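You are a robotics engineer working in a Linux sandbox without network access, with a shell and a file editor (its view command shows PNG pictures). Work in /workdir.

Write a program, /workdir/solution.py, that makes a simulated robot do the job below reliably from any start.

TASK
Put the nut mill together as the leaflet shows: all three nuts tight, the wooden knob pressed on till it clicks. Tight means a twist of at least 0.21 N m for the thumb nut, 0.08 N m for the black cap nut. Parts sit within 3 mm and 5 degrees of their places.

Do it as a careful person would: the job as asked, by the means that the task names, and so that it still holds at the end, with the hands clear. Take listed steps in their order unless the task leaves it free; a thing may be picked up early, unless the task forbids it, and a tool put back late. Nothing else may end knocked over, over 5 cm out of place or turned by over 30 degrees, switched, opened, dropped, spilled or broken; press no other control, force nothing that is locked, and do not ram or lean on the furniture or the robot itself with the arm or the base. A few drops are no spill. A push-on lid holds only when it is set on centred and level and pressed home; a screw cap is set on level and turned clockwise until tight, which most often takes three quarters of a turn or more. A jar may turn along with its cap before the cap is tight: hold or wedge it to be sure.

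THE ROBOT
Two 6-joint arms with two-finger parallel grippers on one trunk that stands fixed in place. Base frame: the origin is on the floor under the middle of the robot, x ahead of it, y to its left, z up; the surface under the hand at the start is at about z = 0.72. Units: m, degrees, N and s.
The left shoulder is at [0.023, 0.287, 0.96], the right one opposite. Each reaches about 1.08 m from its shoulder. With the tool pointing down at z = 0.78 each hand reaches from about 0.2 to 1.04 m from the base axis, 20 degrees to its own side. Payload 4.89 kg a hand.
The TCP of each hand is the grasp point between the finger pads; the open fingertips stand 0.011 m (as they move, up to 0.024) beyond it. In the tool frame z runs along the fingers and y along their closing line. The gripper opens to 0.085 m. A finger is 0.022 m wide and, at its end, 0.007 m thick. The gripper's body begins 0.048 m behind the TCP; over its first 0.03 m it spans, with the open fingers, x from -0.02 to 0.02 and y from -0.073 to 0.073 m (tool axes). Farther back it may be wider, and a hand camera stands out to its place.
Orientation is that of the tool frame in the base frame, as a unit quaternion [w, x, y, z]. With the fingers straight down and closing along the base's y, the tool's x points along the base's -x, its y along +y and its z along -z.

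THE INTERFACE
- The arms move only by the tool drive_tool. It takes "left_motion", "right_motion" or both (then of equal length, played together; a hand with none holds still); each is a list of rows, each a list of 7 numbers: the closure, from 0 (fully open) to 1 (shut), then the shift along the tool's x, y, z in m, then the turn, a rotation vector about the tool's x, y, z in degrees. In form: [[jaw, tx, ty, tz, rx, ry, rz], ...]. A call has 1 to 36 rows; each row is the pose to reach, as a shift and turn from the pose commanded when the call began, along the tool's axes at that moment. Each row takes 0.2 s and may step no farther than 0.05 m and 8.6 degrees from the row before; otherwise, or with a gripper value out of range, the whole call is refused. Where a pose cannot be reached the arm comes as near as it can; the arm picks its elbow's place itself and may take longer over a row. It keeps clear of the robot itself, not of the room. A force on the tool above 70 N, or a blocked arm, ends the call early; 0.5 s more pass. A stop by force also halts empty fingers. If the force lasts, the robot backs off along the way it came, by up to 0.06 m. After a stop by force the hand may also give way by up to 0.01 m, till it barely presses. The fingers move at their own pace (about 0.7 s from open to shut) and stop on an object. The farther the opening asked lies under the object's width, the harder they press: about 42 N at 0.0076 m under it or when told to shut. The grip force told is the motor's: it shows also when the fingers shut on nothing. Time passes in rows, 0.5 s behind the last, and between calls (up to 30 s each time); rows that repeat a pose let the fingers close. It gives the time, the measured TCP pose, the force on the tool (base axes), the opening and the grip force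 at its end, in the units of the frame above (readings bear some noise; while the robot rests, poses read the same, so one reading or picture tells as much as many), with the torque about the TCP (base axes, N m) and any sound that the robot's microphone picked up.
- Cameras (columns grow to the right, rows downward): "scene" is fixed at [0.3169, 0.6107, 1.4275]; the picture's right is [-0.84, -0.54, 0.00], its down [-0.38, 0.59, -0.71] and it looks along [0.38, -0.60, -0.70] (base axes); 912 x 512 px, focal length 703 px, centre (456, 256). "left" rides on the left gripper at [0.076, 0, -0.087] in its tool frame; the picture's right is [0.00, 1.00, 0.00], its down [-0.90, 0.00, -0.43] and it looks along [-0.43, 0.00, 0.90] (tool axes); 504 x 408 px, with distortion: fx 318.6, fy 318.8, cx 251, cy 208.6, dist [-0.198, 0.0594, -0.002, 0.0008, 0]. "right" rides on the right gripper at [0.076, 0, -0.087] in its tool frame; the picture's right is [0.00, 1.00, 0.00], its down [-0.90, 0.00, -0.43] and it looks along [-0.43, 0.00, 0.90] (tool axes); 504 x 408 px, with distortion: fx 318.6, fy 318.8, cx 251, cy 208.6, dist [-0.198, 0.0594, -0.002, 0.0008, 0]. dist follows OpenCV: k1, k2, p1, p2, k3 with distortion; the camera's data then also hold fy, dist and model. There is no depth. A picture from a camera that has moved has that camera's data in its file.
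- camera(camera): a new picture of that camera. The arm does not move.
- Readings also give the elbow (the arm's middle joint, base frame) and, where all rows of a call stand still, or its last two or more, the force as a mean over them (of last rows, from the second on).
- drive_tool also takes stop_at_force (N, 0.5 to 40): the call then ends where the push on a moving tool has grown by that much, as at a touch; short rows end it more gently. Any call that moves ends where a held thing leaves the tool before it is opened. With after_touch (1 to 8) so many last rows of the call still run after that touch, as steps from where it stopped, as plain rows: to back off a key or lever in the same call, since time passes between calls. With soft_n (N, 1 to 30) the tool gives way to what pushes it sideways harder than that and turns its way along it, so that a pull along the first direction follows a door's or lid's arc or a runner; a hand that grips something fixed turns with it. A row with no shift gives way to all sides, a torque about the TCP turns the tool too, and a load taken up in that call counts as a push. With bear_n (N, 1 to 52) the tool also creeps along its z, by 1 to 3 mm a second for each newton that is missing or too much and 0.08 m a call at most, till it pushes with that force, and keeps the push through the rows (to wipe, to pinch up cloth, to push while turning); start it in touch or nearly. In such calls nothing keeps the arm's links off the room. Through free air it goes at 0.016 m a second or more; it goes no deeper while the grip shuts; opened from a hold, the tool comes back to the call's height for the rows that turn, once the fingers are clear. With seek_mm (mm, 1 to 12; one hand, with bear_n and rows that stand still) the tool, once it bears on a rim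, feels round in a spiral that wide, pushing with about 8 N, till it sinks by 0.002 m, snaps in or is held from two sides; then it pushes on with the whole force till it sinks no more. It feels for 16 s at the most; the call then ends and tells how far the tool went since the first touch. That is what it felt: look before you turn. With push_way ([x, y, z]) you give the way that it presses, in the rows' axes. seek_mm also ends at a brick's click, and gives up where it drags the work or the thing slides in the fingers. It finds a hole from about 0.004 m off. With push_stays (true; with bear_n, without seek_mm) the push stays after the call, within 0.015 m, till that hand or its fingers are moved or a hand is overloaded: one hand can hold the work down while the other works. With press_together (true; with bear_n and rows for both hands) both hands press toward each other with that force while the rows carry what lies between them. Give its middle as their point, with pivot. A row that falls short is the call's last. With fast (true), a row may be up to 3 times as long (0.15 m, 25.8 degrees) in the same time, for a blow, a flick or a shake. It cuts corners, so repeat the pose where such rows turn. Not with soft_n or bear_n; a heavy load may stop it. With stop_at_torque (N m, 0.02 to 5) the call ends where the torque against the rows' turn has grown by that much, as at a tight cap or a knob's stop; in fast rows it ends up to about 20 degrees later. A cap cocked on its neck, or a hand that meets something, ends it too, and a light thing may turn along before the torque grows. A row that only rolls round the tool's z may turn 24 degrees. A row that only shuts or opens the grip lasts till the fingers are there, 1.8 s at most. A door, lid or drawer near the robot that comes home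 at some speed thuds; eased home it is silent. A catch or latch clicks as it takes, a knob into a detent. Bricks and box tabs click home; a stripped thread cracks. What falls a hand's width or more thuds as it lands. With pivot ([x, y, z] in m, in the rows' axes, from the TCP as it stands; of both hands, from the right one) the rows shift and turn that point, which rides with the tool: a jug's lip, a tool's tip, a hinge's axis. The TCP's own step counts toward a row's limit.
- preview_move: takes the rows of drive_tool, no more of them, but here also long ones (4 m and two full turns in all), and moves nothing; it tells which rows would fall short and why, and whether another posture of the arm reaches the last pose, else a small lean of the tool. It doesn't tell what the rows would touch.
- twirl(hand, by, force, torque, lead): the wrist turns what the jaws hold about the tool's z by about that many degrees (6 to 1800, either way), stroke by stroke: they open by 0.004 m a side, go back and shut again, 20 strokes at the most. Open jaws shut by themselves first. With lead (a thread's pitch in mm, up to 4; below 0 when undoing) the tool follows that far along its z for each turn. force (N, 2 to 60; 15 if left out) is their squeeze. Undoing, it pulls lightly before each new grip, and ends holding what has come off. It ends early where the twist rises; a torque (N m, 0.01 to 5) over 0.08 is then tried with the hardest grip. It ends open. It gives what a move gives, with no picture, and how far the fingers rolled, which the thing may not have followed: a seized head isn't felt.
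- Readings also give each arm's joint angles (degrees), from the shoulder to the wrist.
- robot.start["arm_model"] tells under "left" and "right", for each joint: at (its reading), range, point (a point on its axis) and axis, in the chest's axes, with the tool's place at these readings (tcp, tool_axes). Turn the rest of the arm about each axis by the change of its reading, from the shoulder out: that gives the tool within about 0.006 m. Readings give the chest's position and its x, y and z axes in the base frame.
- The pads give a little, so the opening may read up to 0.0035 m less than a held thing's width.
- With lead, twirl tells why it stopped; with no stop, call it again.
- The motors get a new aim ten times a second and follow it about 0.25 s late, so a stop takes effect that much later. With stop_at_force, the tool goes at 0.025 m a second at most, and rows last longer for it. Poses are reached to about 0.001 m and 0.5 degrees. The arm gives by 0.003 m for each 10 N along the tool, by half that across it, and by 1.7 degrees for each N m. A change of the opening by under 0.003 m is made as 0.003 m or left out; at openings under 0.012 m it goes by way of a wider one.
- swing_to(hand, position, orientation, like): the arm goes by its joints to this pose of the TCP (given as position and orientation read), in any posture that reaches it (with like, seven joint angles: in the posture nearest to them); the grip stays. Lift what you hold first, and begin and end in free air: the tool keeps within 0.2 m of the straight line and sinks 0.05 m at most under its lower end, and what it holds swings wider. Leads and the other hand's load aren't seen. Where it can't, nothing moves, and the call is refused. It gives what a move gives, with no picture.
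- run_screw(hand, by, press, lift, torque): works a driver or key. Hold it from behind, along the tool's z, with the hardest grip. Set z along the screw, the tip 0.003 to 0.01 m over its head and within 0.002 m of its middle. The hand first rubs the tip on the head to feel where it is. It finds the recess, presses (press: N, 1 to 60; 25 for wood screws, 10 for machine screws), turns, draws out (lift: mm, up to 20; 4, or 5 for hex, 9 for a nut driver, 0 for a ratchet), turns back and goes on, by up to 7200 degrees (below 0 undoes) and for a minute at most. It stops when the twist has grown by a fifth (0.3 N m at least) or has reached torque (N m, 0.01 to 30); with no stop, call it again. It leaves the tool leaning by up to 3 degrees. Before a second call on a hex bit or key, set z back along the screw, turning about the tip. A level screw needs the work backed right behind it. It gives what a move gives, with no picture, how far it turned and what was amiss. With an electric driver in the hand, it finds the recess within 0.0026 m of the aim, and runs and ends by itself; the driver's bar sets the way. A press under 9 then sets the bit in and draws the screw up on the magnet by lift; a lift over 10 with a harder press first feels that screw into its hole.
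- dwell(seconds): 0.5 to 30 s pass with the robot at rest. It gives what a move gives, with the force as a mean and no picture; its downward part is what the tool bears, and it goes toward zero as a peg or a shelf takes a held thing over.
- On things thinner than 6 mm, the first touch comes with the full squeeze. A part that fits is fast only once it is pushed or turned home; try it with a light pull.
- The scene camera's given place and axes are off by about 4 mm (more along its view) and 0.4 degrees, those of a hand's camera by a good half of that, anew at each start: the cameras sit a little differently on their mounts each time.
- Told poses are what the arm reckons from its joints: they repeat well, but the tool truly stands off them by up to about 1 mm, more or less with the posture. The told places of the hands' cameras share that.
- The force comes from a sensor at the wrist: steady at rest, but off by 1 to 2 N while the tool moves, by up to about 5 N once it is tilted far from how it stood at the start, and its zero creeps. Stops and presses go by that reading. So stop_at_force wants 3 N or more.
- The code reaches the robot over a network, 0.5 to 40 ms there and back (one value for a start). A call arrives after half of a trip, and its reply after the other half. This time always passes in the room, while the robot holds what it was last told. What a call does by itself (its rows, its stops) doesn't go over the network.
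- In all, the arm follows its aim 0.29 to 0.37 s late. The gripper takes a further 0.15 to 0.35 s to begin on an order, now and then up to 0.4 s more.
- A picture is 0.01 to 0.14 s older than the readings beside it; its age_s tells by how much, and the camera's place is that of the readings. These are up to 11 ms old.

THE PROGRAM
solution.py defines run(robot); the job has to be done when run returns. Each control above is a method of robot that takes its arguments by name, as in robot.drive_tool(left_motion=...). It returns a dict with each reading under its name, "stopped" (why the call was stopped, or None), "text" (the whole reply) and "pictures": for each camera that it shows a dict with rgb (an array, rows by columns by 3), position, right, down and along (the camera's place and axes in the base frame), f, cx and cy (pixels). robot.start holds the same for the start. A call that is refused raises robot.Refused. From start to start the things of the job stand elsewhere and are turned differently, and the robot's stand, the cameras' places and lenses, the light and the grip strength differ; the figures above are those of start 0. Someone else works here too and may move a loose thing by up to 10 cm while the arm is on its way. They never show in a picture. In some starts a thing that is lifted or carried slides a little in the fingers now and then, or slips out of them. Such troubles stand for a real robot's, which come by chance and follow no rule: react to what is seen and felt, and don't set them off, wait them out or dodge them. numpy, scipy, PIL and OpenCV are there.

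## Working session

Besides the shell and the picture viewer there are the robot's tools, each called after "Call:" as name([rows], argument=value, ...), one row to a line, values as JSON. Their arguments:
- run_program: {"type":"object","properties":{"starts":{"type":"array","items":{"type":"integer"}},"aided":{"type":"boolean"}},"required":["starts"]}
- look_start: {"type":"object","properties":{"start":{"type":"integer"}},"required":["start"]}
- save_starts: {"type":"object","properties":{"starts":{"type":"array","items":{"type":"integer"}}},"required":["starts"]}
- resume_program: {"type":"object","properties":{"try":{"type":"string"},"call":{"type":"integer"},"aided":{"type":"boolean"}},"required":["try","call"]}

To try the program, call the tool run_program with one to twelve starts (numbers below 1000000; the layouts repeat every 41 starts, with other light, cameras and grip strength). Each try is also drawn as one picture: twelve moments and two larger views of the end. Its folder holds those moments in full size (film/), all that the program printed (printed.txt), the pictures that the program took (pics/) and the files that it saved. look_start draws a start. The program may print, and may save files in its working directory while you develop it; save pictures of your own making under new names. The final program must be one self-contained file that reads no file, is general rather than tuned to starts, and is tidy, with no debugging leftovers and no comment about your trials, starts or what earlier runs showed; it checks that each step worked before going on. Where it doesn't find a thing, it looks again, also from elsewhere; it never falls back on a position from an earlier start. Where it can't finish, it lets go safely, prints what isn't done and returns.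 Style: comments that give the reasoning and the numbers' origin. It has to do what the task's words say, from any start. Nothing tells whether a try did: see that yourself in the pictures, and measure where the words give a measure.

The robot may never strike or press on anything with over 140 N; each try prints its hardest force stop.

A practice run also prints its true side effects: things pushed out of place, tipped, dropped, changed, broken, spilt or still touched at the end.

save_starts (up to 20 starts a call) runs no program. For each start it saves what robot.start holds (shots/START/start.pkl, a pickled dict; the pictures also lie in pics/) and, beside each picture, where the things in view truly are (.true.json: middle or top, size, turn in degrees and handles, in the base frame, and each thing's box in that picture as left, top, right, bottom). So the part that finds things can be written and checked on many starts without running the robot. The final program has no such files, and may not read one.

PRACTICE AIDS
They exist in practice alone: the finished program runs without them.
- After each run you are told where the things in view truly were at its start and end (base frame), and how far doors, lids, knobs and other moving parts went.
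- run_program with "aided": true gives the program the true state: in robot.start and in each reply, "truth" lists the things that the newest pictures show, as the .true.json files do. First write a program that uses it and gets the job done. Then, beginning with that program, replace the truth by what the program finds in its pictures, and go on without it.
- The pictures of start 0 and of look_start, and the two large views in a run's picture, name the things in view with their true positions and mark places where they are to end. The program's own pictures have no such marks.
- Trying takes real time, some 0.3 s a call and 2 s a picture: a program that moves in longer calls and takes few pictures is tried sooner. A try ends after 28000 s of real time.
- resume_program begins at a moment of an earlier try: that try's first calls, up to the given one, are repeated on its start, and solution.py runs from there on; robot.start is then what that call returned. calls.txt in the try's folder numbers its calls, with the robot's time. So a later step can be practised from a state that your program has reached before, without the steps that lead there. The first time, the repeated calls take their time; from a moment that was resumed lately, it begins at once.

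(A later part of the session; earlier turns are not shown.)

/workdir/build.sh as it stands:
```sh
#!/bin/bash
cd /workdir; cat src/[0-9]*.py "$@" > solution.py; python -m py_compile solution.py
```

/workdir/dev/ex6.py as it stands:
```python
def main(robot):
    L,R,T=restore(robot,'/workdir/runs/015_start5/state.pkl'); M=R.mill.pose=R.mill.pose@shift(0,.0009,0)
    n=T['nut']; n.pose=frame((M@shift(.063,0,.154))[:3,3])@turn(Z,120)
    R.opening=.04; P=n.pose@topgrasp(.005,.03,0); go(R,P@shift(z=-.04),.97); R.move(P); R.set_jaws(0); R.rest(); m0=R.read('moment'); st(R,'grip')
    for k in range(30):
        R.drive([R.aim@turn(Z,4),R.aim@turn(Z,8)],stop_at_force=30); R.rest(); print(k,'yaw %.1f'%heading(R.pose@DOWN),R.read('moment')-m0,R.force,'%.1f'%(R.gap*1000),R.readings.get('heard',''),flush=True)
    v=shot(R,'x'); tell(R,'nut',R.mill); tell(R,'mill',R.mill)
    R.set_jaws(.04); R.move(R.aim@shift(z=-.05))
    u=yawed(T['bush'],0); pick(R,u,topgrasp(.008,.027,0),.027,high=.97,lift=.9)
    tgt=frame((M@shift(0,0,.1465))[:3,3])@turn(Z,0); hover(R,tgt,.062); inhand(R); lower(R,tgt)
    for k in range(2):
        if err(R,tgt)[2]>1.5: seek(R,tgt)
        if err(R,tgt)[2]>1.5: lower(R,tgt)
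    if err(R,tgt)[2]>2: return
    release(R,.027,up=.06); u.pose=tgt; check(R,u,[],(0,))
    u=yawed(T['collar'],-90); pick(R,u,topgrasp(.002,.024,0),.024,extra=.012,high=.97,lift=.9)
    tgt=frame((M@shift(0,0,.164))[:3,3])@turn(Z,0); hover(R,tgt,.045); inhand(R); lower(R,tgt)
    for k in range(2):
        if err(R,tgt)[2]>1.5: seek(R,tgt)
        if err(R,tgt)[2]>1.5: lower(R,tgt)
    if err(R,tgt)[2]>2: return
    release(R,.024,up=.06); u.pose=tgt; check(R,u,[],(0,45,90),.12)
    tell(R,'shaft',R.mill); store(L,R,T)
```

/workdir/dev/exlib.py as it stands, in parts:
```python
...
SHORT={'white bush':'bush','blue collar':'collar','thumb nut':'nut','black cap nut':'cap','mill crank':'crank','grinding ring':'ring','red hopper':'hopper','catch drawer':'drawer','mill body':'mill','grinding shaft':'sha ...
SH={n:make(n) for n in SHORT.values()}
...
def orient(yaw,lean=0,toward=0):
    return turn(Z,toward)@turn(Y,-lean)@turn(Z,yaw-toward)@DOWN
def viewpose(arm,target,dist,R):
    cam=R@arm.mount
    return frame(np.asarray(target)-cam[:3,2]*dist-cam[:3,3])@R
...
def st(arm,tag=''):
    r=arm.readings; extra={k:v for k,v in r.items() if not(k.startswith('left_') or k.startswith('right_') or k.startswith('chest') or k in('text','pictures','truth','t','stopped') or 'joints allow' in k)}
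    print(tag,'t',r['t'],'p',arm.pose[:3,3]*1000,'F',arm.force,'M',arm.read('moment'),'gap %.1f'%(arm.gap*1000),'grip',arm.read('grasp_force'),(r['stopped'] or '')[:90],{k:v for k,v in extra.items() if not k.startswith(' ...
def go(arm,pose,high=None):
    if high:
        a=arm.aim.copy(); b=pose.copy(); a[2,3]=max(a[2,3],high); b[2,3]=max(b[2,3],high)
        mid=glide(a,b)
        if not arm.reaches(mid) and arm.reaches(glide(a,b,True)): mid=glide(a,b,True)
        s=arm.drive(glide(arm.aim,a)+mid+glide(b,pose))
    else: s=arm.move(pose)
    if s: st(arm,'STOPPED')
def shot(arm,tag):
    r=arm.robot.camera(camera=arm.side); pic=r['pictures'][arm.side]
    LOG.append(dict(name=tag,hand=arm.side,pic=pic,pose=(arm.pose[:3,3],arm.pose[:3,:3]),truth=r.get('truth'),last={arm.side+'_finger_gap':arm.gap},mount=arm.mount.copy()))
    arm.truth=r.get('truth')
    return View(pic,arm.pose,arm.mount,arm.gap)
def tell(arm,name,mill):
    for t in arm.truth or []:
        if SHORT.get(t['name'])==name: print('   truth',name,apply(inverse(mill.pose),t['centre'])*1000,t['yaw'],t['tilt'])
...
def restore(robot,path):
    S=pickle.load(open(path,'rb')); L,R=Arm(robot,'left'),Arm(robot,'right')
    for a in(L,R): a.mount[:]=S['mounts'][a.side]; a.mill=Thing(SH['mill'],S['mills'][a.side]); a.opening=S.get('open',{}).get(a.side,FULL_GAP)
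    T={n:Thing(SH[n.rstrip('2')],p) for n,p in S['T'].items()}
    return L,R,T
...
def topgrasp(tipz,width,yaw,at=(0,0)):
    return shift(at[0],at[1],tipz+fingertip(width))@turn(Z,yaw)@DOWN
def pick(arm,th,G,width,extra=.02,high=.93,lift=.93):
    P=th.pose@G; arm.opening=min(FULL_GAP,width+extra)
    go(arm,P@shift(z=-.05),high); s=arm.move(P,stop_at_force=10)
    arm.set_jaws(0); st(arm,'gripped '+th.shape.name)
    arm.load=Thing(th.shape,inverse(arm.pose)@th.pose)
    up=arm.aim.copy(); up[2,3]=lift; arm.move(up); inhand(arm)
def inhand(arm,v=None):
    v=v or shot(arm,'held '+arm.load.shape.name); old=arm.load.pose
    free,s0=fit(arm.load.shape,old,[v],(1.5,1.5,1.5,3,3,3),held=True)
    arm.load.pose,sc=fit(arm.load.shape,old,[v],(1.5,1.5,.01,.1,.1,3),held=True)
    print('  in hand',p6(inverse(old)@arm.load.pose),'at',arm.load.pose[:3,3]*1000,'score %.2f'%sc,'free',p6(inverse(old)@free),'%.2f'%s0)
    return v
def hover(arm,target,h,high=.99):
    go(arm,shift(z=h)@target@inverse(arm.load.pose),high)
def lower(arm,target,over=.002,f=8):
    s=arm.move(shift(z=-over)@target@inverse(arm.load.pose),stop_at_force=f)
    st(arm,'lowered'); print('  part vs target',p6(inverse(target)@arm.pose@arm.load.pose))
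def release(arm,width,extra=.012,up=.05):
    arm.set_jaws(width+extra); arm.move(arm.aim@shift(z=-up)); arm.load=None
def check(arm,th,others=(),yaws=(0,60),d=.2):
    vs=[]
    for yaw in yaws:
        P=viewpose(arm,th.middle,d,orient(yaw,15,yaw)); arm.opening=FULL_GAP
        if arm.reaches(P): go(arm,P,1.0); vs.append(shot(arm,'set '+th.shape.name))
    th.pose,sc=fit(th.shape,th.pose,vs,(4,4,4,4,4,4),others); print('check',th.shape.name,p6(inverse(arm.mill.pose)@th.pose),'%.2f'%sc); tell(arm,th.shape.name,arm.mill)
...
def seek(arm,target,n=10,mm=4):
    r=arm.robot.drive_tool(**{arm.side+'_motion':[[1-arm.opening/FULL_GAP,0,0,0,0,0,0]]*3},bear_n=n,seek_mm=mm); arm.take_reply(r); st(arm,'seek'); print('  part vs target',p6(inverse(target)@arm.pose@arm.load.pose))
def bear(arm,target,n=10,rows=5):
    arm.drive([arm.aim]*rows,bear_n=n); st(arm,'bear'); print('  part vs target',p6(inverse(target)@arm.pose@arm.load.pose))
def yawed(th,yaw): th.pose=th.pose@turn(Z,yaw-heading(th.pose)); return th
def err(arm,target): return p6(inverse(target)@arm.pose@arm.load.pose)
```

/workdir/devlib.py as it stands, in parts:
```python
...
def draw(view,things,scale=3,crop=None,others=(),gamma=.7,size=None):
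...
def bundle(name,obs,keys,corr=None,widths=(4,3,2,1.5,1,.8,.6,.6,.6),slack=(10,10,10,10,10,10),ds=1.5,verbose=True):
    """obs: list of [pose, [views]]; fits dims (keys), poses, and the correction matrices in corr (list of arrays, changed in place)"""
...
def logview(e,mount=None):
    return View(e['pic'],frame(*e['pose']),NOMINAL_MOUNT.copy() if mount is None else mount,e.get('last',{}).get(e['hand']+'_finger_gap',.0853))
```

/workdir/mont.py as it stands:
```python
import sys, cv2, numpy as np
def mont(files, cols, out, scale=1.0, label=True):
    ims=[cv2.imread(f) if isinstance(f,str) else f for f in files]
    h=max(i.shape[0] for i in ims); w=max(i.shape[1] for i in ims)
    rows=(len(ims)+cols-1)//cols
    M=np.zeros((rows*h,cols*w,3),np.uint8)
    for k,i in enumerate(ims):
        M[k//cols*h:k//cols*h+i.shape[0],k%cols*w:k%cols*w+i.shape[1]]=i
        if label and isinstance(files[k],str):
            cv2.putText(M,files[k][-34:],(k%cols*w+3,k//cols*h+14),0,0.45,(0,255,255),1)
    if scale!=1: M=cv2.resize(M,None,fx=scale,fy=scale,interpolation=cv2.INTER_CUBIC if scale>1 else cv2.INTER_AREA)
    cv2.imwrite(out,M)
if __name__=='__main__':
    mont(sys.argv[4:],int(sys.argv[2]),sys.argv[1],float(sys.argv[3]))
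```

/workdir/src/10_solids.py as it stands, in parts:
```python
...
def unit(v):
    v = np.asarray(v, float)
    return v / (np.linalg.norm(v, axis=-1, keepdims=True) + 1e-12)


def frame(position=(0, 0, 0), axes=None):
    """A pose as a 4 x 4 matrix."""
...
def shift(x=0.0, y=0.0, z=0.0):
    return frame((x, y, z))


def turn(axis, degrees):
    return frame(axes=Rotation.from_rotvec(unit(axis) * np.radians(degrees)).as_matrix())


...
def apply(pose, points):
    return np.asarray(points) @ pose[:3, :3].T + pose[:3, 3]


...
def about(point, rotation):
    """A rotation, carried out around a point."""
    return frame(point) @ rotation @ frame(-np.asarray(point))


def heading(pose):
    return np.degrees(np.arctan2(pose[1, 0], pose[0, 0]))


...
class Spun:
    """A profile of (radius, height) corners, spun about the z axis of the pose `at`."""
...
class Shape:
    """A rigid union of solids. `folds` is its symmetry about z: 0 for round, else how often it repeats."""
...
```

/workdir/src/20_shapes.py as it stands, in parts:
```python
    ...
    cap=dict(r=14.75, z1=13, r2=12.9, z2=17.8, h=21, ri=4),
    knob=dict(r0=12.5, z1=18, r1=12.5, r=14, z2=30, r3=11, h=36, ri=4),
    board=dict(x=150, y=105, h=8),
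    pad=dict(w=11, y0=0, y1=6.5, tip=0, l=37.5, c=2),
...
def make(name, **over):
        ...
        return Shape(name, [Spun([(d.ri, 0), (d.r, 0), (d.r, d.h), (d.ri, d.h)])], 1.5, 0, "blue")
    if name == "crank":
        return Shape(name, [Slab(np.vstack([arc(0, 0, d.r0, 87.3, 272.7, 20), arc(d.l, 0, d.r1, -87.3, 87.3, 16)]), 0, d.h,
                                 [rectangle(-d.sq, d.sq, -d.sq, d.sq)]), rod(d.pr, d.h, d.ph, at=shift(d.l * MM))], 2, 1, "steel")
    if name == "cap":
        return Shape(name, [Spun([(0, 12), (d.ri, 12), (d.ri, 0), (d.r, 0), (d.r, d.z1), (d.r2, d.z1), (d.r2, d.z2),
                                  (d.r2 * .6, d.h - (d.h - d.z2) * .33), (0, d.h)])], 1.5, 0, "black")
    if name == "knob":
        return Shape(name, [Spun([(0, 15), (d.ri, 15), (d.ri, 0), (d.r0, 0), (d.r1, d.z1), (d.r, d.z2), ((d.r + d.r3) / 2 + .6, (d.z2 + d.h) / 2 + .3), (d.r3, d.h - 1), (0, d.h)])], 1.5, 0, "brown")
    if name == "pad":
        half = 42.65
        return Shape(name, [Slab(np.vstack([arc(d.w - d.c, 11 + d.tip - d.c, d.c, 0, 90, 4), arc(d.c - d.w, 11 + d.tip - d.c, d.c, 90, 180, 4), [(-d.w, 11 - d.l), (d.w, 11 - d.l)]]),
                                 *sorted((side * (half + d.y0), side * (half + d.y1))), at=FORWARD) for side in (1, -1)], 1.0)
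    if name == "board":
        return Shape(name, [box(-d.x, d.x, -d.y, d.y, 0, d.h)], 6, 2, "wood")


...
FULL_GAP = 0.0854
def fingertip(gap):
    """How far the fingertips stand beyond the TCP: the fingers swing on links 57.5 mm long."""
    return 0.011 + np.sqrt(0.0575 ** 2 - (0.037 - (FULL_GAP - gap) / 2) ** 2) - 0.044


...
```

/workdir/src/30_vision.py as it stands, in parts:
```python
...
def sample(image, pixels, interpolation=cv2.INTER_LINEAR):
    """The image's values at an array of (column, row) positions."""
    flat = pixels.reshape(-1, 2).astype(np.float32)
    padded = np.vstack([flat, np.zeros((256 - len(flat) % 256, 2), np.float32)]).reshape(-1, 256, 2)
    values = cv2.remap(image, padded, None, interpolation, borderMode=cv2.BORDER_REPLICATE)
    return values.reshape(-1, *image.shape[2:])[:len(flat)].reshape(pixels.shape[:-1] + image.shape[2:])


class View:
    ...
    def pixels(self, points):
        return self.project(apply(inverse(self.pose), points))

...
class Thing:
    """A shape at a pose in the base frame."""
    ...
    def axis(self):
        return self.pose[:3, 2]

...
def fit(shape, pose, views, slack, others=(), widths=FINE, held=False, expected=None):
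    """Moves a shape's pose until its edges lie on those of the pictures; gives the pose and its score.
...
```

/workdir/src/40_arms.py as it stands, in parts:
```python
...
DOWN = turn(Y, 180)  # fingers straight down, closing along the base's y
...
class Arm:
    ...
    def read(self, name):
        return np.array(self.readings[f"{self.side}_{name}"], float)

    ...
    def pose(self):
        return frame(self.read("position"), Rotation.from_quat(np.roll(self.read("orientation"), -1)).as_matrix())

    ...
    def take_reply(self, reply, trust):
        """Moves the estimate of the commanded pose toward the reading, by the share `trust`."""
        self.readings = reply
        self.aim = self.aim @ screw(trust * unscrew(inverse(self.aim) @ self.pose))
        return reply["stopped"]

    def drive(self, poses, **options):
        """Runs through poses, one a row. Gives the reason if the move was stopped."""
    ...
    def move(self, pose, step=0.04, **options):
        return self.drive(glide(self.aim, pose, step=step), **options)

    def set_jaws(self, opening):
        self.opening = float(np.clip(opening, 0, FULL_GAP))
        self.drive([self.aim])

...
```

View /workdir/v/a.png

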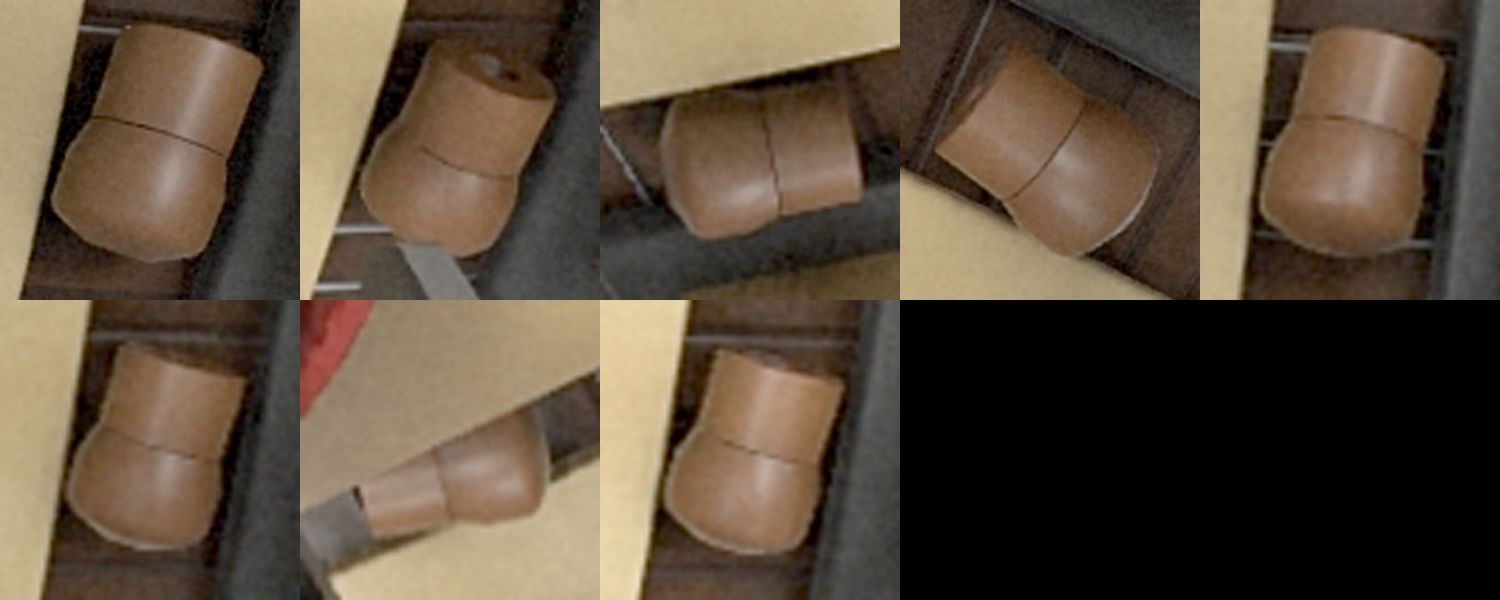

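View /workdir/v/b.png

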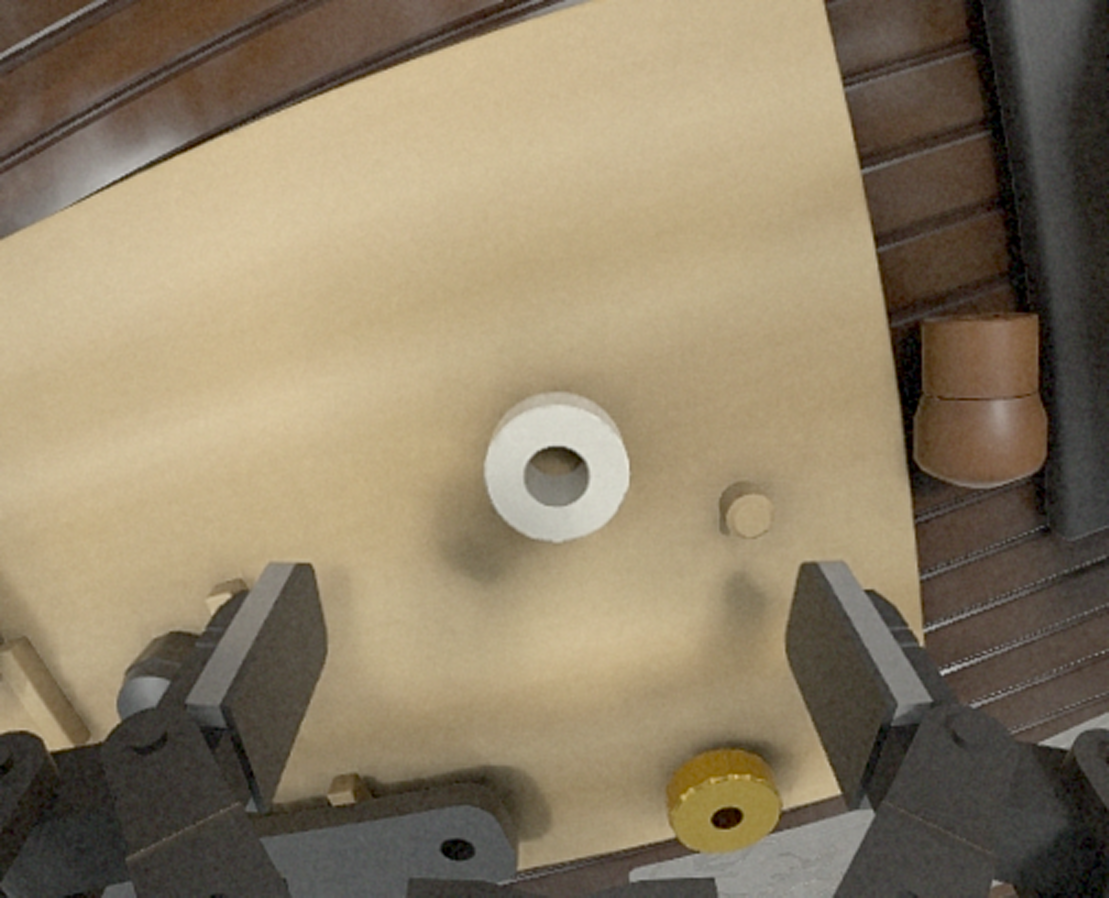

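```bash
cd /workdir && python - <<'EOF'
s=open('src/20_shapes.py').read()
a=s.index("    knob=dict("); b=s.index("    board=dict(")
s=s[:a]+"    knob=dict(r0=12, z1=16.5, r1=13.4, r2=14, r3=13.8, z3=29.5, r4=11.5, z4=32.3, z5=35, h=36, ri=4),\n"+s[b:]
a=s.index('        return Shape(name, [Spun([(0, 15), (d.ri, 15)'); b=s.index('    if name == "pad"')
s=s[:a]+'''        return Shape(name, [Spun([(0, 15), (d.ri, 15), (d.ri, 0), (d.r0, 0), (d.r0, d.z1), (d.r1, 21.5), (d.r2, 26), (d.r3, d.z3), (d.r4, d.z4), (6, d.z5), (0, d.h)])], 1.5, 0, "brown")
'''+s[b:]
open('src/20_shapes.py','w').write(s)
EOF
cat > t5.py <<'EOF'
from devlib import *
V=[]
for f in ['runs/012_start5/log.pkl','runs/013_start5/log.pkl','runs/014_start5/log.pkl','runs/016_start5/log.pkl']:
    for e in pickle.load(open(f,'rb')):
        v=logview(e,e['mount']); c=np.array([.725,-.248,.733]); px=v.pixels(c); d=np.linalg.norm(v.pose[:3,3]-c)
        if 30<px[0]<474 and 30<px[1]<378 and d<.3 and sample(v.unblocked,px[None])[0]>.5 and e['hand']=='right': V.append(v)
V=[V[i] for i in(0,1,2,3,4,5,7)]
sh=make('knob'); best=max((fit(sh,frame([.725,-.248,.733])@turn(Z,y)@turn(Y,86)@frame(-sh.middle),V,(3,3,3,9,9,.1),widths=(4,3,2,1,.7)) for y in range(0,360,30)),key=lambda r:r[1])
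print(best[1],best[0][:3,2]); obs=[[best[0],V]]
sh=bundle('knob',obs,'r0 r1 r2 r3 z3 r4 z4 z5 h ri'.split(),widths=(2,1.5,1,.8,.6,.6),slack=(3,3,3,3,3,.1)); print(obs[0][0],apply(obs[0][0],sh.middle))
pickle.dump(obs[0][0],open('v/knob5.pkl','wb'))
mont([draw(v,[Thing(sh,obs[0][0])],10,crop=.055/np.linalg.norm(v.pose[:3,3]-c)*318,size=380,gamma=.6) for v in V],4,'v/a.png')
EOF
python t5.py
```

```text
0.5828280228253518 [ 0.95 -0.24  0.2 ]
knob r0=12.23(0.03) r1=14.17(0.07) r2=14.14(0.09) r3=13.74(0.10) z3=30.59(0.11) r4=11.81(0.33) z4=32.83(0.21) z5=35.67(0.07) h=36.00(0.75) ri=4.20(0.31) med|r|=0.32
[[ 0.17  0.23  0.96  0.71]
 [-0.01  0.97 -0.23 -0.24]
 [-0.99  0.03  0.16  0.73]
 [ 0.    0.    0.    1.  ]] [ 0.73 -0.25  0.73]
```

View /workdir/v/a.png

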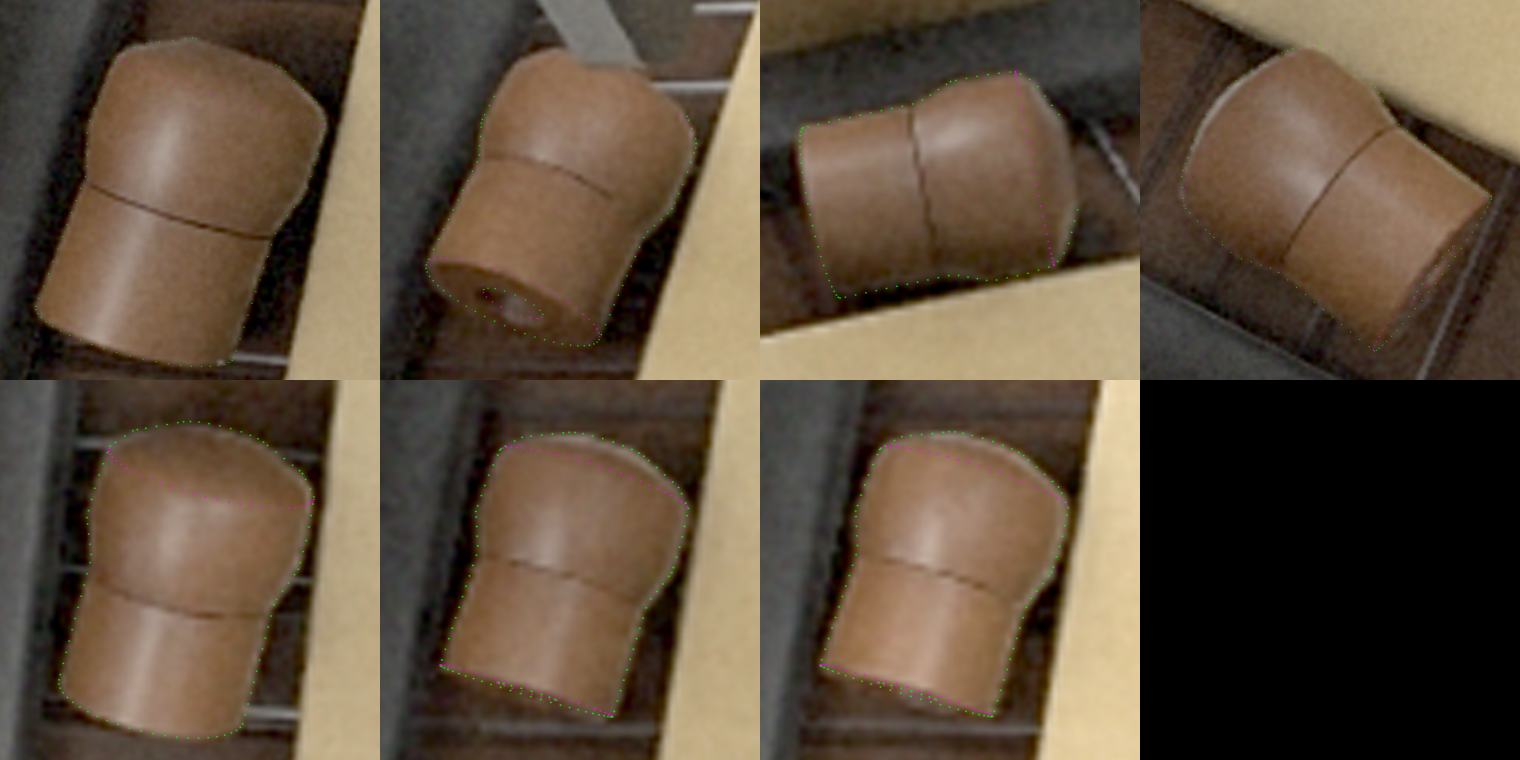

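```bash
cd /workdir && sed -i 's/knob=dict(.*/knob=dict(r0=12.2, z1=16.5, r1=14, r2=14.1, r3=13.75, z3=30.5, r4=11.7, z4=32.7, z5=35.4, h=36.1, ri=4.1),/' src/20_shapes.py && cat > dev/ex7.py <<'EOF'

def refind(R,th,yaws=(0,50)):
    P=viewpose(R,th.middle,.2,orient(0,10,0)); R.opening=FULL_GAP; go(R,P,.97); v=shot(R,th.shape.name)
    ts=[t for t in R.truth if SHORT.get(t['name'])==th.shape.name.replace('mill ','')]
    if ts:
        t=min(ts,key=lambda t:np.linalg.norm(th.middle-t['centre'])); th.pose[:3,3]+=t['centre']-th.middle
    go(R,viewpose(R,th.middle,.17,orient(-60,10,-60)))
    th.pose,sc=fit(th.shape,th.pose,[v,shot(R,th.shape.name)],(3,3,3,9,9,9),widths=(5,3,2,1,.7,.6)); print('refind',th.shape.name,th.middle*1000,th.axis,sc); return th
def seat(R,tgt,tol=1.5):
    lower(R,tgt)
    for k in range(2):
        if err(R,tgt)[2]>tol: seek(R,tgt)
        if err(R,tgt)[2]>tol: lower(R,tgt)
    return err(R,tgt)[2]<tol+.5
def flat(th,ax): # canonical roll
    z=th.axis; x=unit(np.cross(Z,z)); th.pose=frame(th.pose[:3,3],np.array([x,np.cross(z,x),z]).T); return th
def main(robot):
    L,R,T=restore(robot,'/workdir/runs/015_start5/state.pkl'); M=R.mill.pose=R.mill.pose@shift(0,.0009,0)
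    u=yawed(T['bush'],0); pick(R,u,topgrasp(.008,.027,0),.027,high=.97,lift=.9)
    tgt=frame((M@shift(0,0,.1465))[:3,3]); hover(R,tgt,.062)
    if not seat(R,tgt): return
    release(R,.027,up=.06)
    u=yawed(refind(R,T['collar']),-90); pick(R,u,topgrasp(.002,.024,0),.024,extra=.012,high=.8,lift=.9)
    if R.gap<.02: u=yawed(refind(R,T['collar']),-90); pick(R,u,topgrasp(.002,.024,0),.024,extra=.012,high=.8,lift=.9)
    tgt=frame((M@shift(0,0,.164))[:3,3]); hover(R,tgt,.045); inhand(R)
    if not seat(R,tgt): return
    release(R,.024,up=.06); u.pose=tgt; check(R,u,[],(0,45),.12); tell(R,'shaft',R.mill)
    P=M@topgrasp(.1785,.008,115); R.opening=.025; go(R,P@shift(z=-.04),.97); R.move(P); R.set_jaws(0); st(R,'square')
    shot(R,'sq'); tell(R,'shaft',R.mill)
    m0=R.read('moment'); R.move(M@topgrasp(.1785,.008,60)); st(R,'sq turned'); shot(R,'sq'); tell(R,'shaft',R.mill)
    R.move(M@topgrasp(.1785,.008,90)); R.set_jaws(.02); R.move(R.aim@shift(z=-.05)); shot(R,'sq'); tell(R,'shaft',R.mill)
    c=refind(R,T['crank']); pick(R,c,topgrasp(.003,.026,180,(.022,0)),.026,extra=.014,high=.85,lift=.9)
    tgt=M@shift(z=.176); hover(R,tgt,.032); inhand(R)
    if not seat(R,tgt): return
    release(R,.027,up=.05); c.pose=tgt; check(R,c,[],(0,),.17); tell(R,'shaft',R.mill)
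    u=yawed(refind(R,T['cap']),0); pick(R,u,topgrasp(.003,.03,0),.03,extra=.012,high=.8,lift=.9)
    tgt=frame((M@shift(0,0,.188))[:3,3])@turn(Z,150); hover(R,tgt,.02); inhand(R); lower(R,tgt,0,6); seek(R,tgt,8)
    P=R.aim.copy(); P=frame(P[:3,3])@orient(155); R.move(P)
    for k in range(9):
        s=R.drive([P@shift(z=.00125*j*22/360)@turn(Z,22*j) for j in range(1,15)],stop_at_torque=.12); st(R,'stroke'); print('   yaw',heading(R.pose@DOWN))
        R.set_jaws(.038); shot(R,'cap'); tell(R,'cap',R.mill); tell(R,'crank',R.mill)
        if s: break
        P=P@shift(z=.00125*308/360); R.drive([P@turn(Z,22*j) for j in range(13,-1,-1)]); R.set_jaws(0)
    r=robot.twirl(hand='right',by=200,force=15,torque=.13,lead=1.25); R.take_reply(r,1); st(R,'twirl'); shot(R,'cap'); tell(R,'cap',R.mill); tell(R,'crank',R.mill)
    R.opening=.04; R.move(R.aim@shift(z=-.05))
    check(R,c,[],(0,),.17)
    k=Thing(SH['knob'],pickle.load(open('/workdir/v/knob5.pkl','rb'))); k=flat(refind(R,k),0)
    # end to end, camera away from the mill
    for sgn in(1,-1):
        G=shift(0,-.002+fingertip(.036),.018)@frame(axes=np.array([sgn*X,sgn*Z,-Y]).T)
        if (k.pose@G)[1,0]<0: break
    pick(R,k,G,.036,extra=.014,high=.95,lift=.82)
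    spot=k.pose.copy(); spot[:3,3]=[.66,-.34,spot[2,3]+.008]; spot=about(apply(spot,k.shape.middle),turn(Z,180-np.degrees(np.arctan2(k.axis[1],k.axis[0]))))@spot
    hover(R,spot,.02,.82); lower(R,spot,.002,4); release(R,.036); k.pose=spot; k=flat(refind(R,k),0)
    for sgn in(1,-1):
        z=unit(-Y-Z); G=frame(np.array([0,0,.025])-z*(fingertip(.028)-.005),np.array([np.cross(sgn*X,z),sgn*X,z]).T)
        if (k.pose@G)[2,0]>0: break
    pick(R,k,G,.028,high=.85,lift=.82)
    for yaw in range(0,360,15):
        spot=shift(.66,-.34,.7283)@turn(Z,yaw)
        if (spot@G)[1,2]>.69: break
    hover(R,spot,.02,.82); inhand(R); lower(R,spot,.001,4); release(R,.028); k.pose=spot; k=yawed(refind(R,k),0)
    pick(R,k,topgrasp(.018,.028,0),.028,high=.85,lift=.85)
    tgt=frame((c.pose@shift(.085,0,.012))[:3,3]); hover(R,tgt,.022); inhand(R); lower(R,tgt,0,6); seek(R,tgt,10)
    for n in(20,30,45):
        bear(R,tgt,n,8); inhand(R)
        if R.readings.get('heard'): break
    release(R,.028); k.pose=tgt; check(R,k,[],(0,),.17); tell(R,'crank',R.mill); tell(R,'mill',R.mill)
EOF
./build.sh dev/exlib.py dev/ex7.py
```

```text
(no output)
```

Call:
resume_program(try="015_start5", call=187, aided=true)

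```text
start 5: the program ran to its end; ended at 903 s after 195 calls; force stops 3, the hardest at 86 N; side effects: mill drawer on the floor; picture: runs/017_start5/film.png
truly, at the start (base frame, m): mill body middle [0.698, -0.132, 0.805], turned -91.0 degrees; catch drawer middle [0.763, 0.044, 0.751], turned -86.0 degrees; grinding ring middle [0.602, 0.289, 0.737], turned 172.0 degrees; red hopper middle [0.792, 0.219, 0.754], turned 39.0 degrees; grinding shaft middle [0.641, 0.15, 0.798], turned -87.0 degrees; black bridge middle [0.794, -0.462, 0.74], turned -93.0 degrees; white bush middle [0.705, -0.339, 0.737], turned 105.0 degrees; blue collar middle [0.744, -0.555, 0.734], turned 164.0 degrees; mill crank middle [0.663, -0.509, 0.748], turned 179.0 degrees; thumb nut middle [0.811, -0.33, 0.735], turned 63.0 degrees; thumb nut middle [0.656, -0.566, 0.733], turned 75.0 degrees; black cap nut middle [0.733, -0.45, 0.738], turned -125.0 degrees; wooden knob middle [0.725, -0.248, 0.733], turned 80.0 degrees; hopper board middle [0.708, 0.138, 0.731], turned -87.0 degrees; mill parts board middle [0.724, -0.414, 0.728], turned -93.0 degrees
truly, at the end (base frame, m): mill body middle [0.696, -0.138, 0.805], turned -82.0 degrees; grinding ring middle [0.695, -0.137, 0.812], turned 98.0 degrees; red hopper middle [0.695, -0.136, 0.838], turned 144.0 degrees; grinding shaft middle [0.697, -0.137, 0.851], turned 25.0 degrees; black bridge middle [0.696, -0.138, 0.87], turned -82.0 degrees; white bush middle [0.697, -0.137, 0.875], turned 136.0 degrees; blue collar middle [0.697, -0.138, 0.89], turned -173.0 degrees; mill crank middle [0.735, -0.12, 0.906], turned 25.0 degrees; thumb nut middle [0.705, -0.2, 0.883], turned 74.0 degrees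; thumb nut middle [0.66, -0.575, 0.731], turned 66.0 degrees; black cap nut middle [0.698, -0.137, 0.921], turned 68.0 degrees; wooden knob middle [0.725, -0.249, 0.733], turned 83.0 degrees; small zip bag middle [0.88, -0.209, 0.722]; mill parts board middle [0.727, -0.419, 0.728], turned -92.0 degrees; small zip bag middle [0.882, -0.319, 0.722]; small zip bag middle [0.885, -0.099, 0.722]
truly, parts that move: kitchen scale tare button slides from 0 (shut) to 2 (open) mm: -0 at the start, -0 to -0 on the way, -0 at the end
s end (1 is at the shoulder); short by 0.006 m and 4.0 degrees)', 'stops so far': '2, the hardest at 86 N'}
  part vs target [-77.79 -84.5  -25.81  53.4   51.73  73.56]
refind knob [ 724.2  -249.42  731.45] [0.09 0.14 0.99] 0.13176688539280768
STOPPED t 870.7 p [ 735.3 -238.8  832.9] F [ 0.2 -1.   0.2] M [-0.27 -0.08  0.03] gap 48.0 grip 0.0 stopped in row 14 (right hand): the force on the tool passed its limit at 70 N (the readin {'stops so far': '3, the hardest at 86 N'}
gripped knob t 873.3 p [ 734.8 -238.5  831.2] F [0.  0.8 0.9] M [-0.14 -0.05  0.  ] gap 0.0 grip 22.7  {'stops so far': '3, the hardest at 86 N'}
  in hand [-0.28 -1.2   0.    0.   -0.   -0.04] at [  1.36  -1.33 118.85] score 0.24 free [-0.16 -0.53  0.04  1.37 -0.24  0.  ] 0.23
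  in hand [ 0.37 -0.38  0.    0.    0.    0.  ] at [  0.99  -1.71 118.84] score 0.06 free [ 0.09 -0.24  0.1   0.76  0.58 -0.  ] 0.06
lowered t 878.1 p [ 700.8 -217.8 1023. ] F [0.1 0.  1.1] M [-0.03 -0.03 -0.02] gap 0.0 grip 22.9  {'stops so far': '3, the hardest at 86 N'}
  part vs target [ 0.33  0.29  0.31 -0.27  0.17 -0.23]
seek t 890.8 p [ 700.2 -215.9  942.4] F [0.1 0.2 1. ] M [-0.04 -0.01  0.02] gap 0.0 grip 22.6  {'stops so far': '3, the hardest at 86 N'}
  part vs target [ -0.27   2.19 -80.29  -0.27   0.17  -0.23]
bear t 893.1 p [ 699.8 -215.7  913.7] F [-3.8 -2.9 17.4] M [-0.02 -0.16  0.02] gap 0.0 grip 21.9  {'stops so far': '3, the hardest at 86 N'}
  part vs target [   0.28    2.39 -109.01   -0.27   -0.29   -0.24]
  in hand [ 0.11 -0.34  0.   -0.    0.   -0.01] at [  0.87  -2.05 118.83] score 0.07 free [ 0.56 -0.84  0.57  2.53  0.07 -0.01] 0.12
bear t 895.6 p [ 699.7 -215.7  913.7] F [-6.3 -4.4 30. ] M [ 0.   -0.11  0.06] gap 0.0 grip 22.5  {'stops so far': '3, the hardest at 86 N'}
  part vs target [   0.77    2.04 -109.01   -0.27   -0.52   -0.14]
  in hand [ 1.04 -1.97  0.    0.   -0.   -0.01] at [ -0.17  -4.01 118.77] score 0.13 free [ 0.88 -0.57  0.6   2.86 -0.27 -0.01] 0.13
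bear t 898.0 p [ 699.6 -215.7  913.6] F [-9.7 -5.2 44.6] M [ 0.01 -0.01  0.08] gap 0.0 grip 22.9  {'stops so far': '3, the hardest at 86 N'}
  part vs target [   1.94    0.31 -109.09   -0.16   -0.63   -0.15]
  in hand [ 0.26 -0.58  0.   -0.    0.   -0.  ] at [ -0.44  -4.59 118.75] score 0.12 free [ 0.04 -0.55  0.16  0.03  0.38  0.1 ] 0.12
check knob [ 85.49   0.4  183.65   0.04  -0.2   90.89] 0.09
   truth knob [116.53  27.91  12.75] 83.0 84
   truth crank [-12.35  35.75 185.95] 25.0 7
   truth mill [ 6.08 -2.84 84.88] -82.0 0
```

```bash
cd /workdir; cat runs/017_start5/printed.txt | cut -c1-210 | sed 's/stopped in row/ST/; s/the force on the tool changed by as much as was asked; the/force/' | head -120; grep -i heard runs/017_start5/trace.txt | cut -c1-200
```

```text
gripped bush t 554.9 p [ 705.3 -339.1  760.2] F [-0.1 -0.3  0.6] M [ 0.02 -0.06  0.01] gap 26.9 grip 28.6  {}
  in hand [ 0.44 -0.26  0.    0.   -0.   -0.  ] at [ 0.1  -0.05 31.95] score 0.54 free [ 0.07 -0.23  0.57  0.24  0.03 -0.  ] 0.56
lowered t 562.7 p [ 698.8 -131.9  898.6] F [-0.3 -0.3  2. ] M [ 0.02 -0.04  0.  ] gap 26.9 grip 28.9 ST 2 (right hand): force  {}
  part vs target [-0.12 -0.08  0.04  0.01 -0.25  0.  ]
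refind collar [ 745.86 -555.15  731.55] [-0.02  0.02  1.  ] 0.39873482990581194
gripped collar t 578.4 p [ 745.2 -554.6  751.8] F [ 0.  -0.1  1.9] M [ 0.   -0.05  0.  ] gap 0.0 grip 23.2  {}
  in hand [0. 0. 0. 0. 0. 0.] at [-0.15  0.33 26.27] score 0.00 free [ 0.  0.  0. -0. -0. -0.] 0.00
refind collar [ 762.55 -529.22  733.95] [-0.01  0.02  1.  ] 0.717602695945474
gripped collar t 594.1 p [ 762.  -528.8  754.2] F [ 0.2 -0.3  1.2] M [0.03 0.01 0.01] gap 23.0 grip 28.5  {}
  in hand [ 0.56 -0.28 -0.   -0.   -0.01  0.  ] at [-0.45 -0.02 26.26] score 0.62 free [ 1.26 -0.29 -1.03 -0.41 -0.5  -0.  ] 0.66
  in hand [-0.13  0.11 -0.   -0.   -0.01  0.  ] at [-0.33  0.09 26.26] score 0.63 free [ 0.72 -0.05 -1.23 -0.93 -0.44 -0.  ] 0.69
lowered t 602.6 p [ 699.2 -131.8  910.2] F [-0.9 -0.9  5.3] M [ 0.15 -0.1   0.  ] gap 22.2 grip 29.4  {}
  part vs target [ 0.59  0.14 -0.17 -0.04 -0.12  0.01]
check collar [ -0.02   0.29 164.6    1.91  -1.85  91.34] 0.55
   truth collar [ -0.83  -0.06 169.89] -111.0 0
   truth shaft [  0.12  -0.99 130.89] -86.0 0
square t 615.9 p [ 698.7 -131.6  923. ] F [-0.4 -0.7  1.4] M [ 0.06 -0.09  0.01] gap 8.6 grip 29.1  {}
   truth shaft [  0.12  -0.99 130.89] -65.0 0
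sq turned t 618.2 p [ 699.  -131.7  923. ] F [-0.9 -0.6  1.4] M [ 0.03  0.   -0.01] gap 8.6 grip 28.5  {}
   truth shaft [ -0.88  -1.01 130.89] -120.0 0
   truth shaft [  0.11   0.01 130.89] -90.0 0
refind crank [ 663.51 -508.46  748.08] [-0.08  0.22  0.97] 0.6980191562383656
gripped crank t 637.0 p [ 680.7 -506.   762.6] F [-0.1  0.1  0.6] M [-0.02 -0.03  0.03] gap 26.9 grip 28.6  {}
  in hand [-0.23 -0.3   0.   -0.01  0.    0.19] at [-22.5    0.07  26.71] score 0.74 free [-0.22 -0.34  0.06 -0.41  0.19  0.14] 0.74
  in hand [-0.12  0.02  0.   -0.    0.   -0.04] at [-22.62   0.05  26.7 ] score 0.76 free [-0.16 -0.03  0.04 -0.4   0.39 -0.07] 0.76
lowered t 645.4 p [ 699.  -154.9  923. ] F [ 0.9 -0.1  4.2] M [0.07 0.03 0.  ] gap 26.9 grip 29.0  {}
  part vs target [ 0.6   0.38  0.06  0.4  -0.04  0.18]
check crank [  1.02   0.5  176.75  -0.14   5.06   0.32] 0.63
   truth crank [ 42.19   0.57 186.83] -90.0 5
   truth shaft [  0.11   0.01 130.89] -90.0 1
refind cap [ 735.19 -450.42  739.26] [-0.01  0.02  1.  ] 0.6235523474925889
gripped cap t 666.8 p [ 735.5 -450.   759.7] F [ 0.   2.1 10.5] M [ 0.21  0.09 -0.02] gap 30.0 grip 29.0  {}
  in hand [ 0.88  0.1  -0.    0.01 -0.01 -0.04] at [-0.33 -0.04 30.87] score 0.54 free [ 1.37  0.3  -0.46  0.87 -0.73  0.  ] 0.59
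  in hand [-0.    0.02 -0.    0.   -0.   -0.03] at [-0.33 -0.03 30.87] score 0.41 free [ 0.55  0.12 -0.51  0.47 -0.74 -0.02] 0.43
lowered t 675.6 p [ 699.7 -131.7  948.1] F [ 0.1 -0.6  2.3] M [ 0.07 -0.02 -0.02] gap 30.0 grip 28.9 ST 1 (right hand): force  {}
  part vs target [-0.26 -0.33  9.12 -0.04  0.11 -0.22]
seek t 692.9 p [ 700.1 -132.2  946.1] F [-0.2  1.1  8.5] M [ 0.27 -0.14 -0.02] gap 30.0 grip 28.8  {'the right tool went since the first touch': [0.0003, -0.0006, -0.0017]}
  part vs target [-0.82 -0.22  7.12 -0.26  0.05 -0.56]
stroke t 698.4 p [ 699.4 -132.6  944.9] F [-1.9 -0.1  8.5] M [0.3  0.05 0.01] gap 30.0 grip 28.6  {}
   yaw -152.2320168086012
   truth cap [  1.22  -0.07 205.89] 84.0 0
   truth crank [ 42.16   2.57 186.83] -88.0 5
stroke t 709.8 p [ 699.8 -132.3  942.9] F [-0.7 -1.2  0.9] M [ 0.09 -0.08  0.03] gap 28.9 grip 29.0  {}
   yaw -153.17772940616703
   truth cap [  1.21   0.93 205.89] 136.0 1
   truth crank [ 23.66  35.29 185.9 ] -35.0 6
stroke t 720.9 p [ 700.3 -131.5  943.4] F [-0.3 -0.6  0.6] M [ 0.08 -0.01 -0.01] gap 30.0 grip 29.7  {}
   yaw -153.0398498081907
   truth cap [ -0.81   1.9  204.89] -172.0 1
   truth crank [-36.52 -19.62 186.92] 119.0 5
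stroke t 732.3 p [ 699.7 -132.2  942.3] F [-0.6  0.1  1.8] M [-0.07 -0.12  0.  ] gap 28.9 grip 29.2  {}
   yaw -153.03900417809453
   truth cap [ -0.8    0.9  203.89] -120.0 0
   truth crank [-40.92   7.32 186.96] 80.0 5
stroke t 744.0 p [ 699.9 -132.2  941. ] F [-0.8  0.1  1. ] M [ 0.13 -0.07  0.  ] gap 30.0 grip 29.2  {}
   yaw -153.06616431175914
   truth cap [  0.19   1.92 202.89] -68.0 1
   truth crank [  3.56  41.99 185.94] -6.0 6
stroke t 755.0 p [ 700.3 -132.5  940.2] F [-1.1  0.2  1.1] M [ 0.08 -0.04 -0.01] gap 29.3 grip 29.1  {}
   yaw -153.0388274889939
   truth cap [ -0.75  -2.1  202.89] -16.0 1
   truth crank [ -6.16 -43.16 185.84] 171.0 6
stroke t 766.2 p [ 699.8 -132.   938.9] F [-1.2  0.6  1.1] M [0.09 0.   0.02] gap 29.6 grip 28.8  {}
   yaw -152.7052409814799
   truth cap [ -1.8    0.89 201.89] 37.0 1
   truth crank [-36.15  22.4  185.97] 58.0 6
stroke t 777.2 p [ 699.5 -132.   937.7] F [-0.6  0.7  1.4] M [0.27 0.12 0.01] gap 29.6 grip 28.4  {}
   yaw -152.92818291089583
   truth cap [  1.2    0.93 201.89] 89.0 1
   truth crank [ 22.66  35.28 185.9 ] -35.0 6
stroke t 789.0 p [ 699.9 -132.   937. ] F [-0.5  0.1  1.3] M [-0.02 -0.06  0.01] gap 29.3 grip 28.4  {}
   yaw -153.0663441486651
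   truth cap [ -0.79  -0.1  200.89] 140.0 0
   truth crank [-23.29 -34.42 186.88] 146.0 5
twirl t 804.9 p [ 698.8 -131.6  936.4] F [-0.4 -0.5  0.9] M [ 0.04 -0.08 -0.02] gap 44.9 grip 0.0  {'fingers rolled': 200.0, 'strokes': 2}
   truth cap [  0.2    0.92 200.89] -60.0 1
   truth crank [  1.56  41.96 185.94] -3.0 6
check crank [ -0.26   1.38 177.44  -1.32   3.91  -0.56] 0.12
   truth crank [  1.56  41.96 185.94] -3.0 6
STOPPED t 811.1 p [ 702.1 -242.1  895.8] F [-1.6 -2.   3.4] M [ 0.09 -0.11  0.05] gap 86.2 grip 0.0 ST 7 (right hand): the force on the tool passed its limit at 86 N (the reading {'stops so far': '1
STOPPED t 814.3 p [ 721.9 -244.   804.6] F [-1.8 -2.8  5.3] M [0.59 0.06 0.28] gap 85.0 grip 0.2 ST 11 (right hand): the force on the tool passed its limit at 70 N (the readin {'stops so far': '2, t
refind knob [ 725.21 -248.69  733.97] [ 0.96 -0.23  0.17] 0.32452201268284253
gripped knob t 823.4 p [ 713.2 -245.2  810.8] F [ 1.8 -1.1  5. ] M [ 0.24  0.19 -0.06] gap 0.0 grip 23.4  {'stops so far': '2, the hardest at 86 N'}
  in hand [-0.45 -0.8   0.    0.    0.   -0.04] at [ 0.61 19.27 78.61] score 0.30 free [-0.44  0.41 -0.09  1.45 -0.9  -0.04] 0.30
lowered t 832.3 p [ 689.2 -345.5  817.6] F [-0.4 -0.1  1.4] M [ 0.   -0.15  0.  ] gap 0.0 grip 23.0  {'stops so far': '2, the hardest at 86 N'}
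  part vs target [ 0.24 -2.09  0.37 -0.03  0.07 -0.07]
refind knob [ 724.08 -249.66  733.56] [-0.93  0.05  0.36] 0.22821517620969098
STOPPED t 848.0 p [ 692.  -245.8  846. ] F [-6.5 -0.5 -6.3] M [-0.23 -0.17  0.27] gap 48.4 grip 0.0  {'right hand out of reach, approached as far as the arm can': 'row 21 (row 21: joint 6 at its end (1 is at th
gripped knob t 850.7 p [ 696.4 -248.1  842.5] F [ 0.2  0.2 -0.1] M [-0.04  0.01  0.01] gap 0.0 grip 23.5  {'stops so far': '2, the hardest at 86 N'}
  in hand [ 0.85 -1.76  0.    0.   -0.    0.05] at [ -2.34  -1.57 124.96] score 0.29 free [ 0.86 -0.46  0.8  -0.28 -0.34  0.06] 0.30
STOPPED t 852.8 p [ 695.7 -251.8  820.3] F [ 0.2  0.6 -0.1] M [-0.11 -0.01  0.  ] gap 0.0 grip 23.4  {'right hand out of reach, approached as far as the arm can': 'row 2 (row 2: joint 6 at its end (1 is at the 
  in hand [-0.62 -0.43  0.    0.    0.    0.03] at [ -2.49  -2.24 125.26] score 0.17 free [ 0.42 -0.07  0.43  0.04 -1.69  0.01] 0.18
lowered t 853.8 p [ 695.1 -255.7  820.3] F [ 0.   0.4 -0.4] M [-0.09 -0.02  0.  ] gap 0.0 grip 23.6  {'right hand out of reach, approached as far as the arm can': 'row 1 (row 1: joint 6 at its end (1 is at the 
  part vs target [-77.79 -84.5  -25.81  53.4   51.73  73.56]
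refind knob [ 724.2  -249.42  731.45] [0.09 0.14 0.99] 0.13176688539280768
STOPPED t 870.7 p [ 735.3 -238.8  832.9] F [ 0.2 -1.   0.2] M [-0.27 -0.08  0.03] gap 48.0 grip 0.0 ST 14 (right hand): the force on the tool passed its limit at 70 N (the readin {'stops so far': '3
gripped knob t 873.3 p [ 734.8 -238.5  831.2] F [0.  0.8 0.9] M [-0.14 -0.05  0.  ] gap 0.0 grip 22.7  {'stops so far': '3, the hardest at 86 N'}
  in hand [-0.28 -1.2   0.    0.   -0.   -0.04] at [  1.36  -1.33 118.85] score 0.24 free [-0.16 -0.53  0.04  1.37 -0.24  0.  ] 0.23
  in hand [ 0.37 -0.38  0.    0.    0.    0.  ] at [  0.99  -1.71 118.84] score 0.06 free [ 0.09 -0.24  0.1   0.76  0.58 -0.  ] 0.06
lowered t 878.1 p [ 700.8 -217.8 1023. ] F [0.1 0.  1.1] M [-0.03 -0.03 -0.02] gap 0.0 grip 22.9  {'stops so far': '3, the hardest at 86 N'}
  part vs target [ 0.33  0.29  0.31 -0.27  0.17 -0.23]
seek t 890.8 p [ 700.2 -215.9  942.4] F [0.1 0.2 1. ] M [-0.04 -0.01  0.02] gap 0.0 grip 22.6  {'stops so far': '3, the hardest at 86 N'}
  part vs target [ -0.27   2.19 -80.29  -0.27   0.17  -0.23]
bear t 893.1 p [ 699.8 -215.7  913.7] F [-3.8 -2.9 17.4] M [-0.02 -0.16  0.02] gap 0.0 grip 21.9  {'stops so far': '3, the hardest at 86 N'}
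  part vs target [   0.28    2.39 -109.01   -0.27   -0.29   -0.24]
  in hand [ 0.11 -0.34  0.   -0.    0.   -0.01] at [  0.87  -2.05 118.83] score 0.07 free [ 0.56 -0.84  0.57  2.53  0.07 -0.01] 0.12
bear t 895.6 p [ 699.7 -215.7  913.7] F [-6.3 -4.4 30. ] M [ 0.   -0.11  0.06] gap 0.0 grip 22.5  {'stops so far': '3, the hardest at 86 N'}
  part vs target [   0.77    2.04 -109.01   -0.27   -0.52   -0.14]
  in hand [ 1.04 -1.97  0.    0.   -0.   -0.01] at [ -0.17  -4.01 118.77] score 0.13 free [ 0.88 -0.57  0.6   2.86 -0.27 -0.01] 0.13
bear t 898.0 p [ 699.6 -215.7  913.6] F [-9.7 -5.2 44.6] M [ 0.01 -0.01  0.08] gap 0.0 grip 22.9  {'stops so far': '3, the hardest at 86 N'}
  part vs target [   1.94    0.31 -109.09   -0.16   -0.63   -0.15]
  in hand [ 0.26 -0.58  0.   -0.    0.   -0.  ] at [ -0.44  -4.59 118.75] score 0.12 free [ 0.04 -0.55  0.16  0.03  0.38  0.1 ] 0.12
check knob [ 85.49   0.4  183.65   0.04  -0.2   90.89] 0.09
   truth knob [116.53  27.91  12.75] 83.0 84
   truth crank [-12.35  35.75 185.95] 25.0 7
   truth mill [ 6.08 -2.84 84.88] -82.0 0
```

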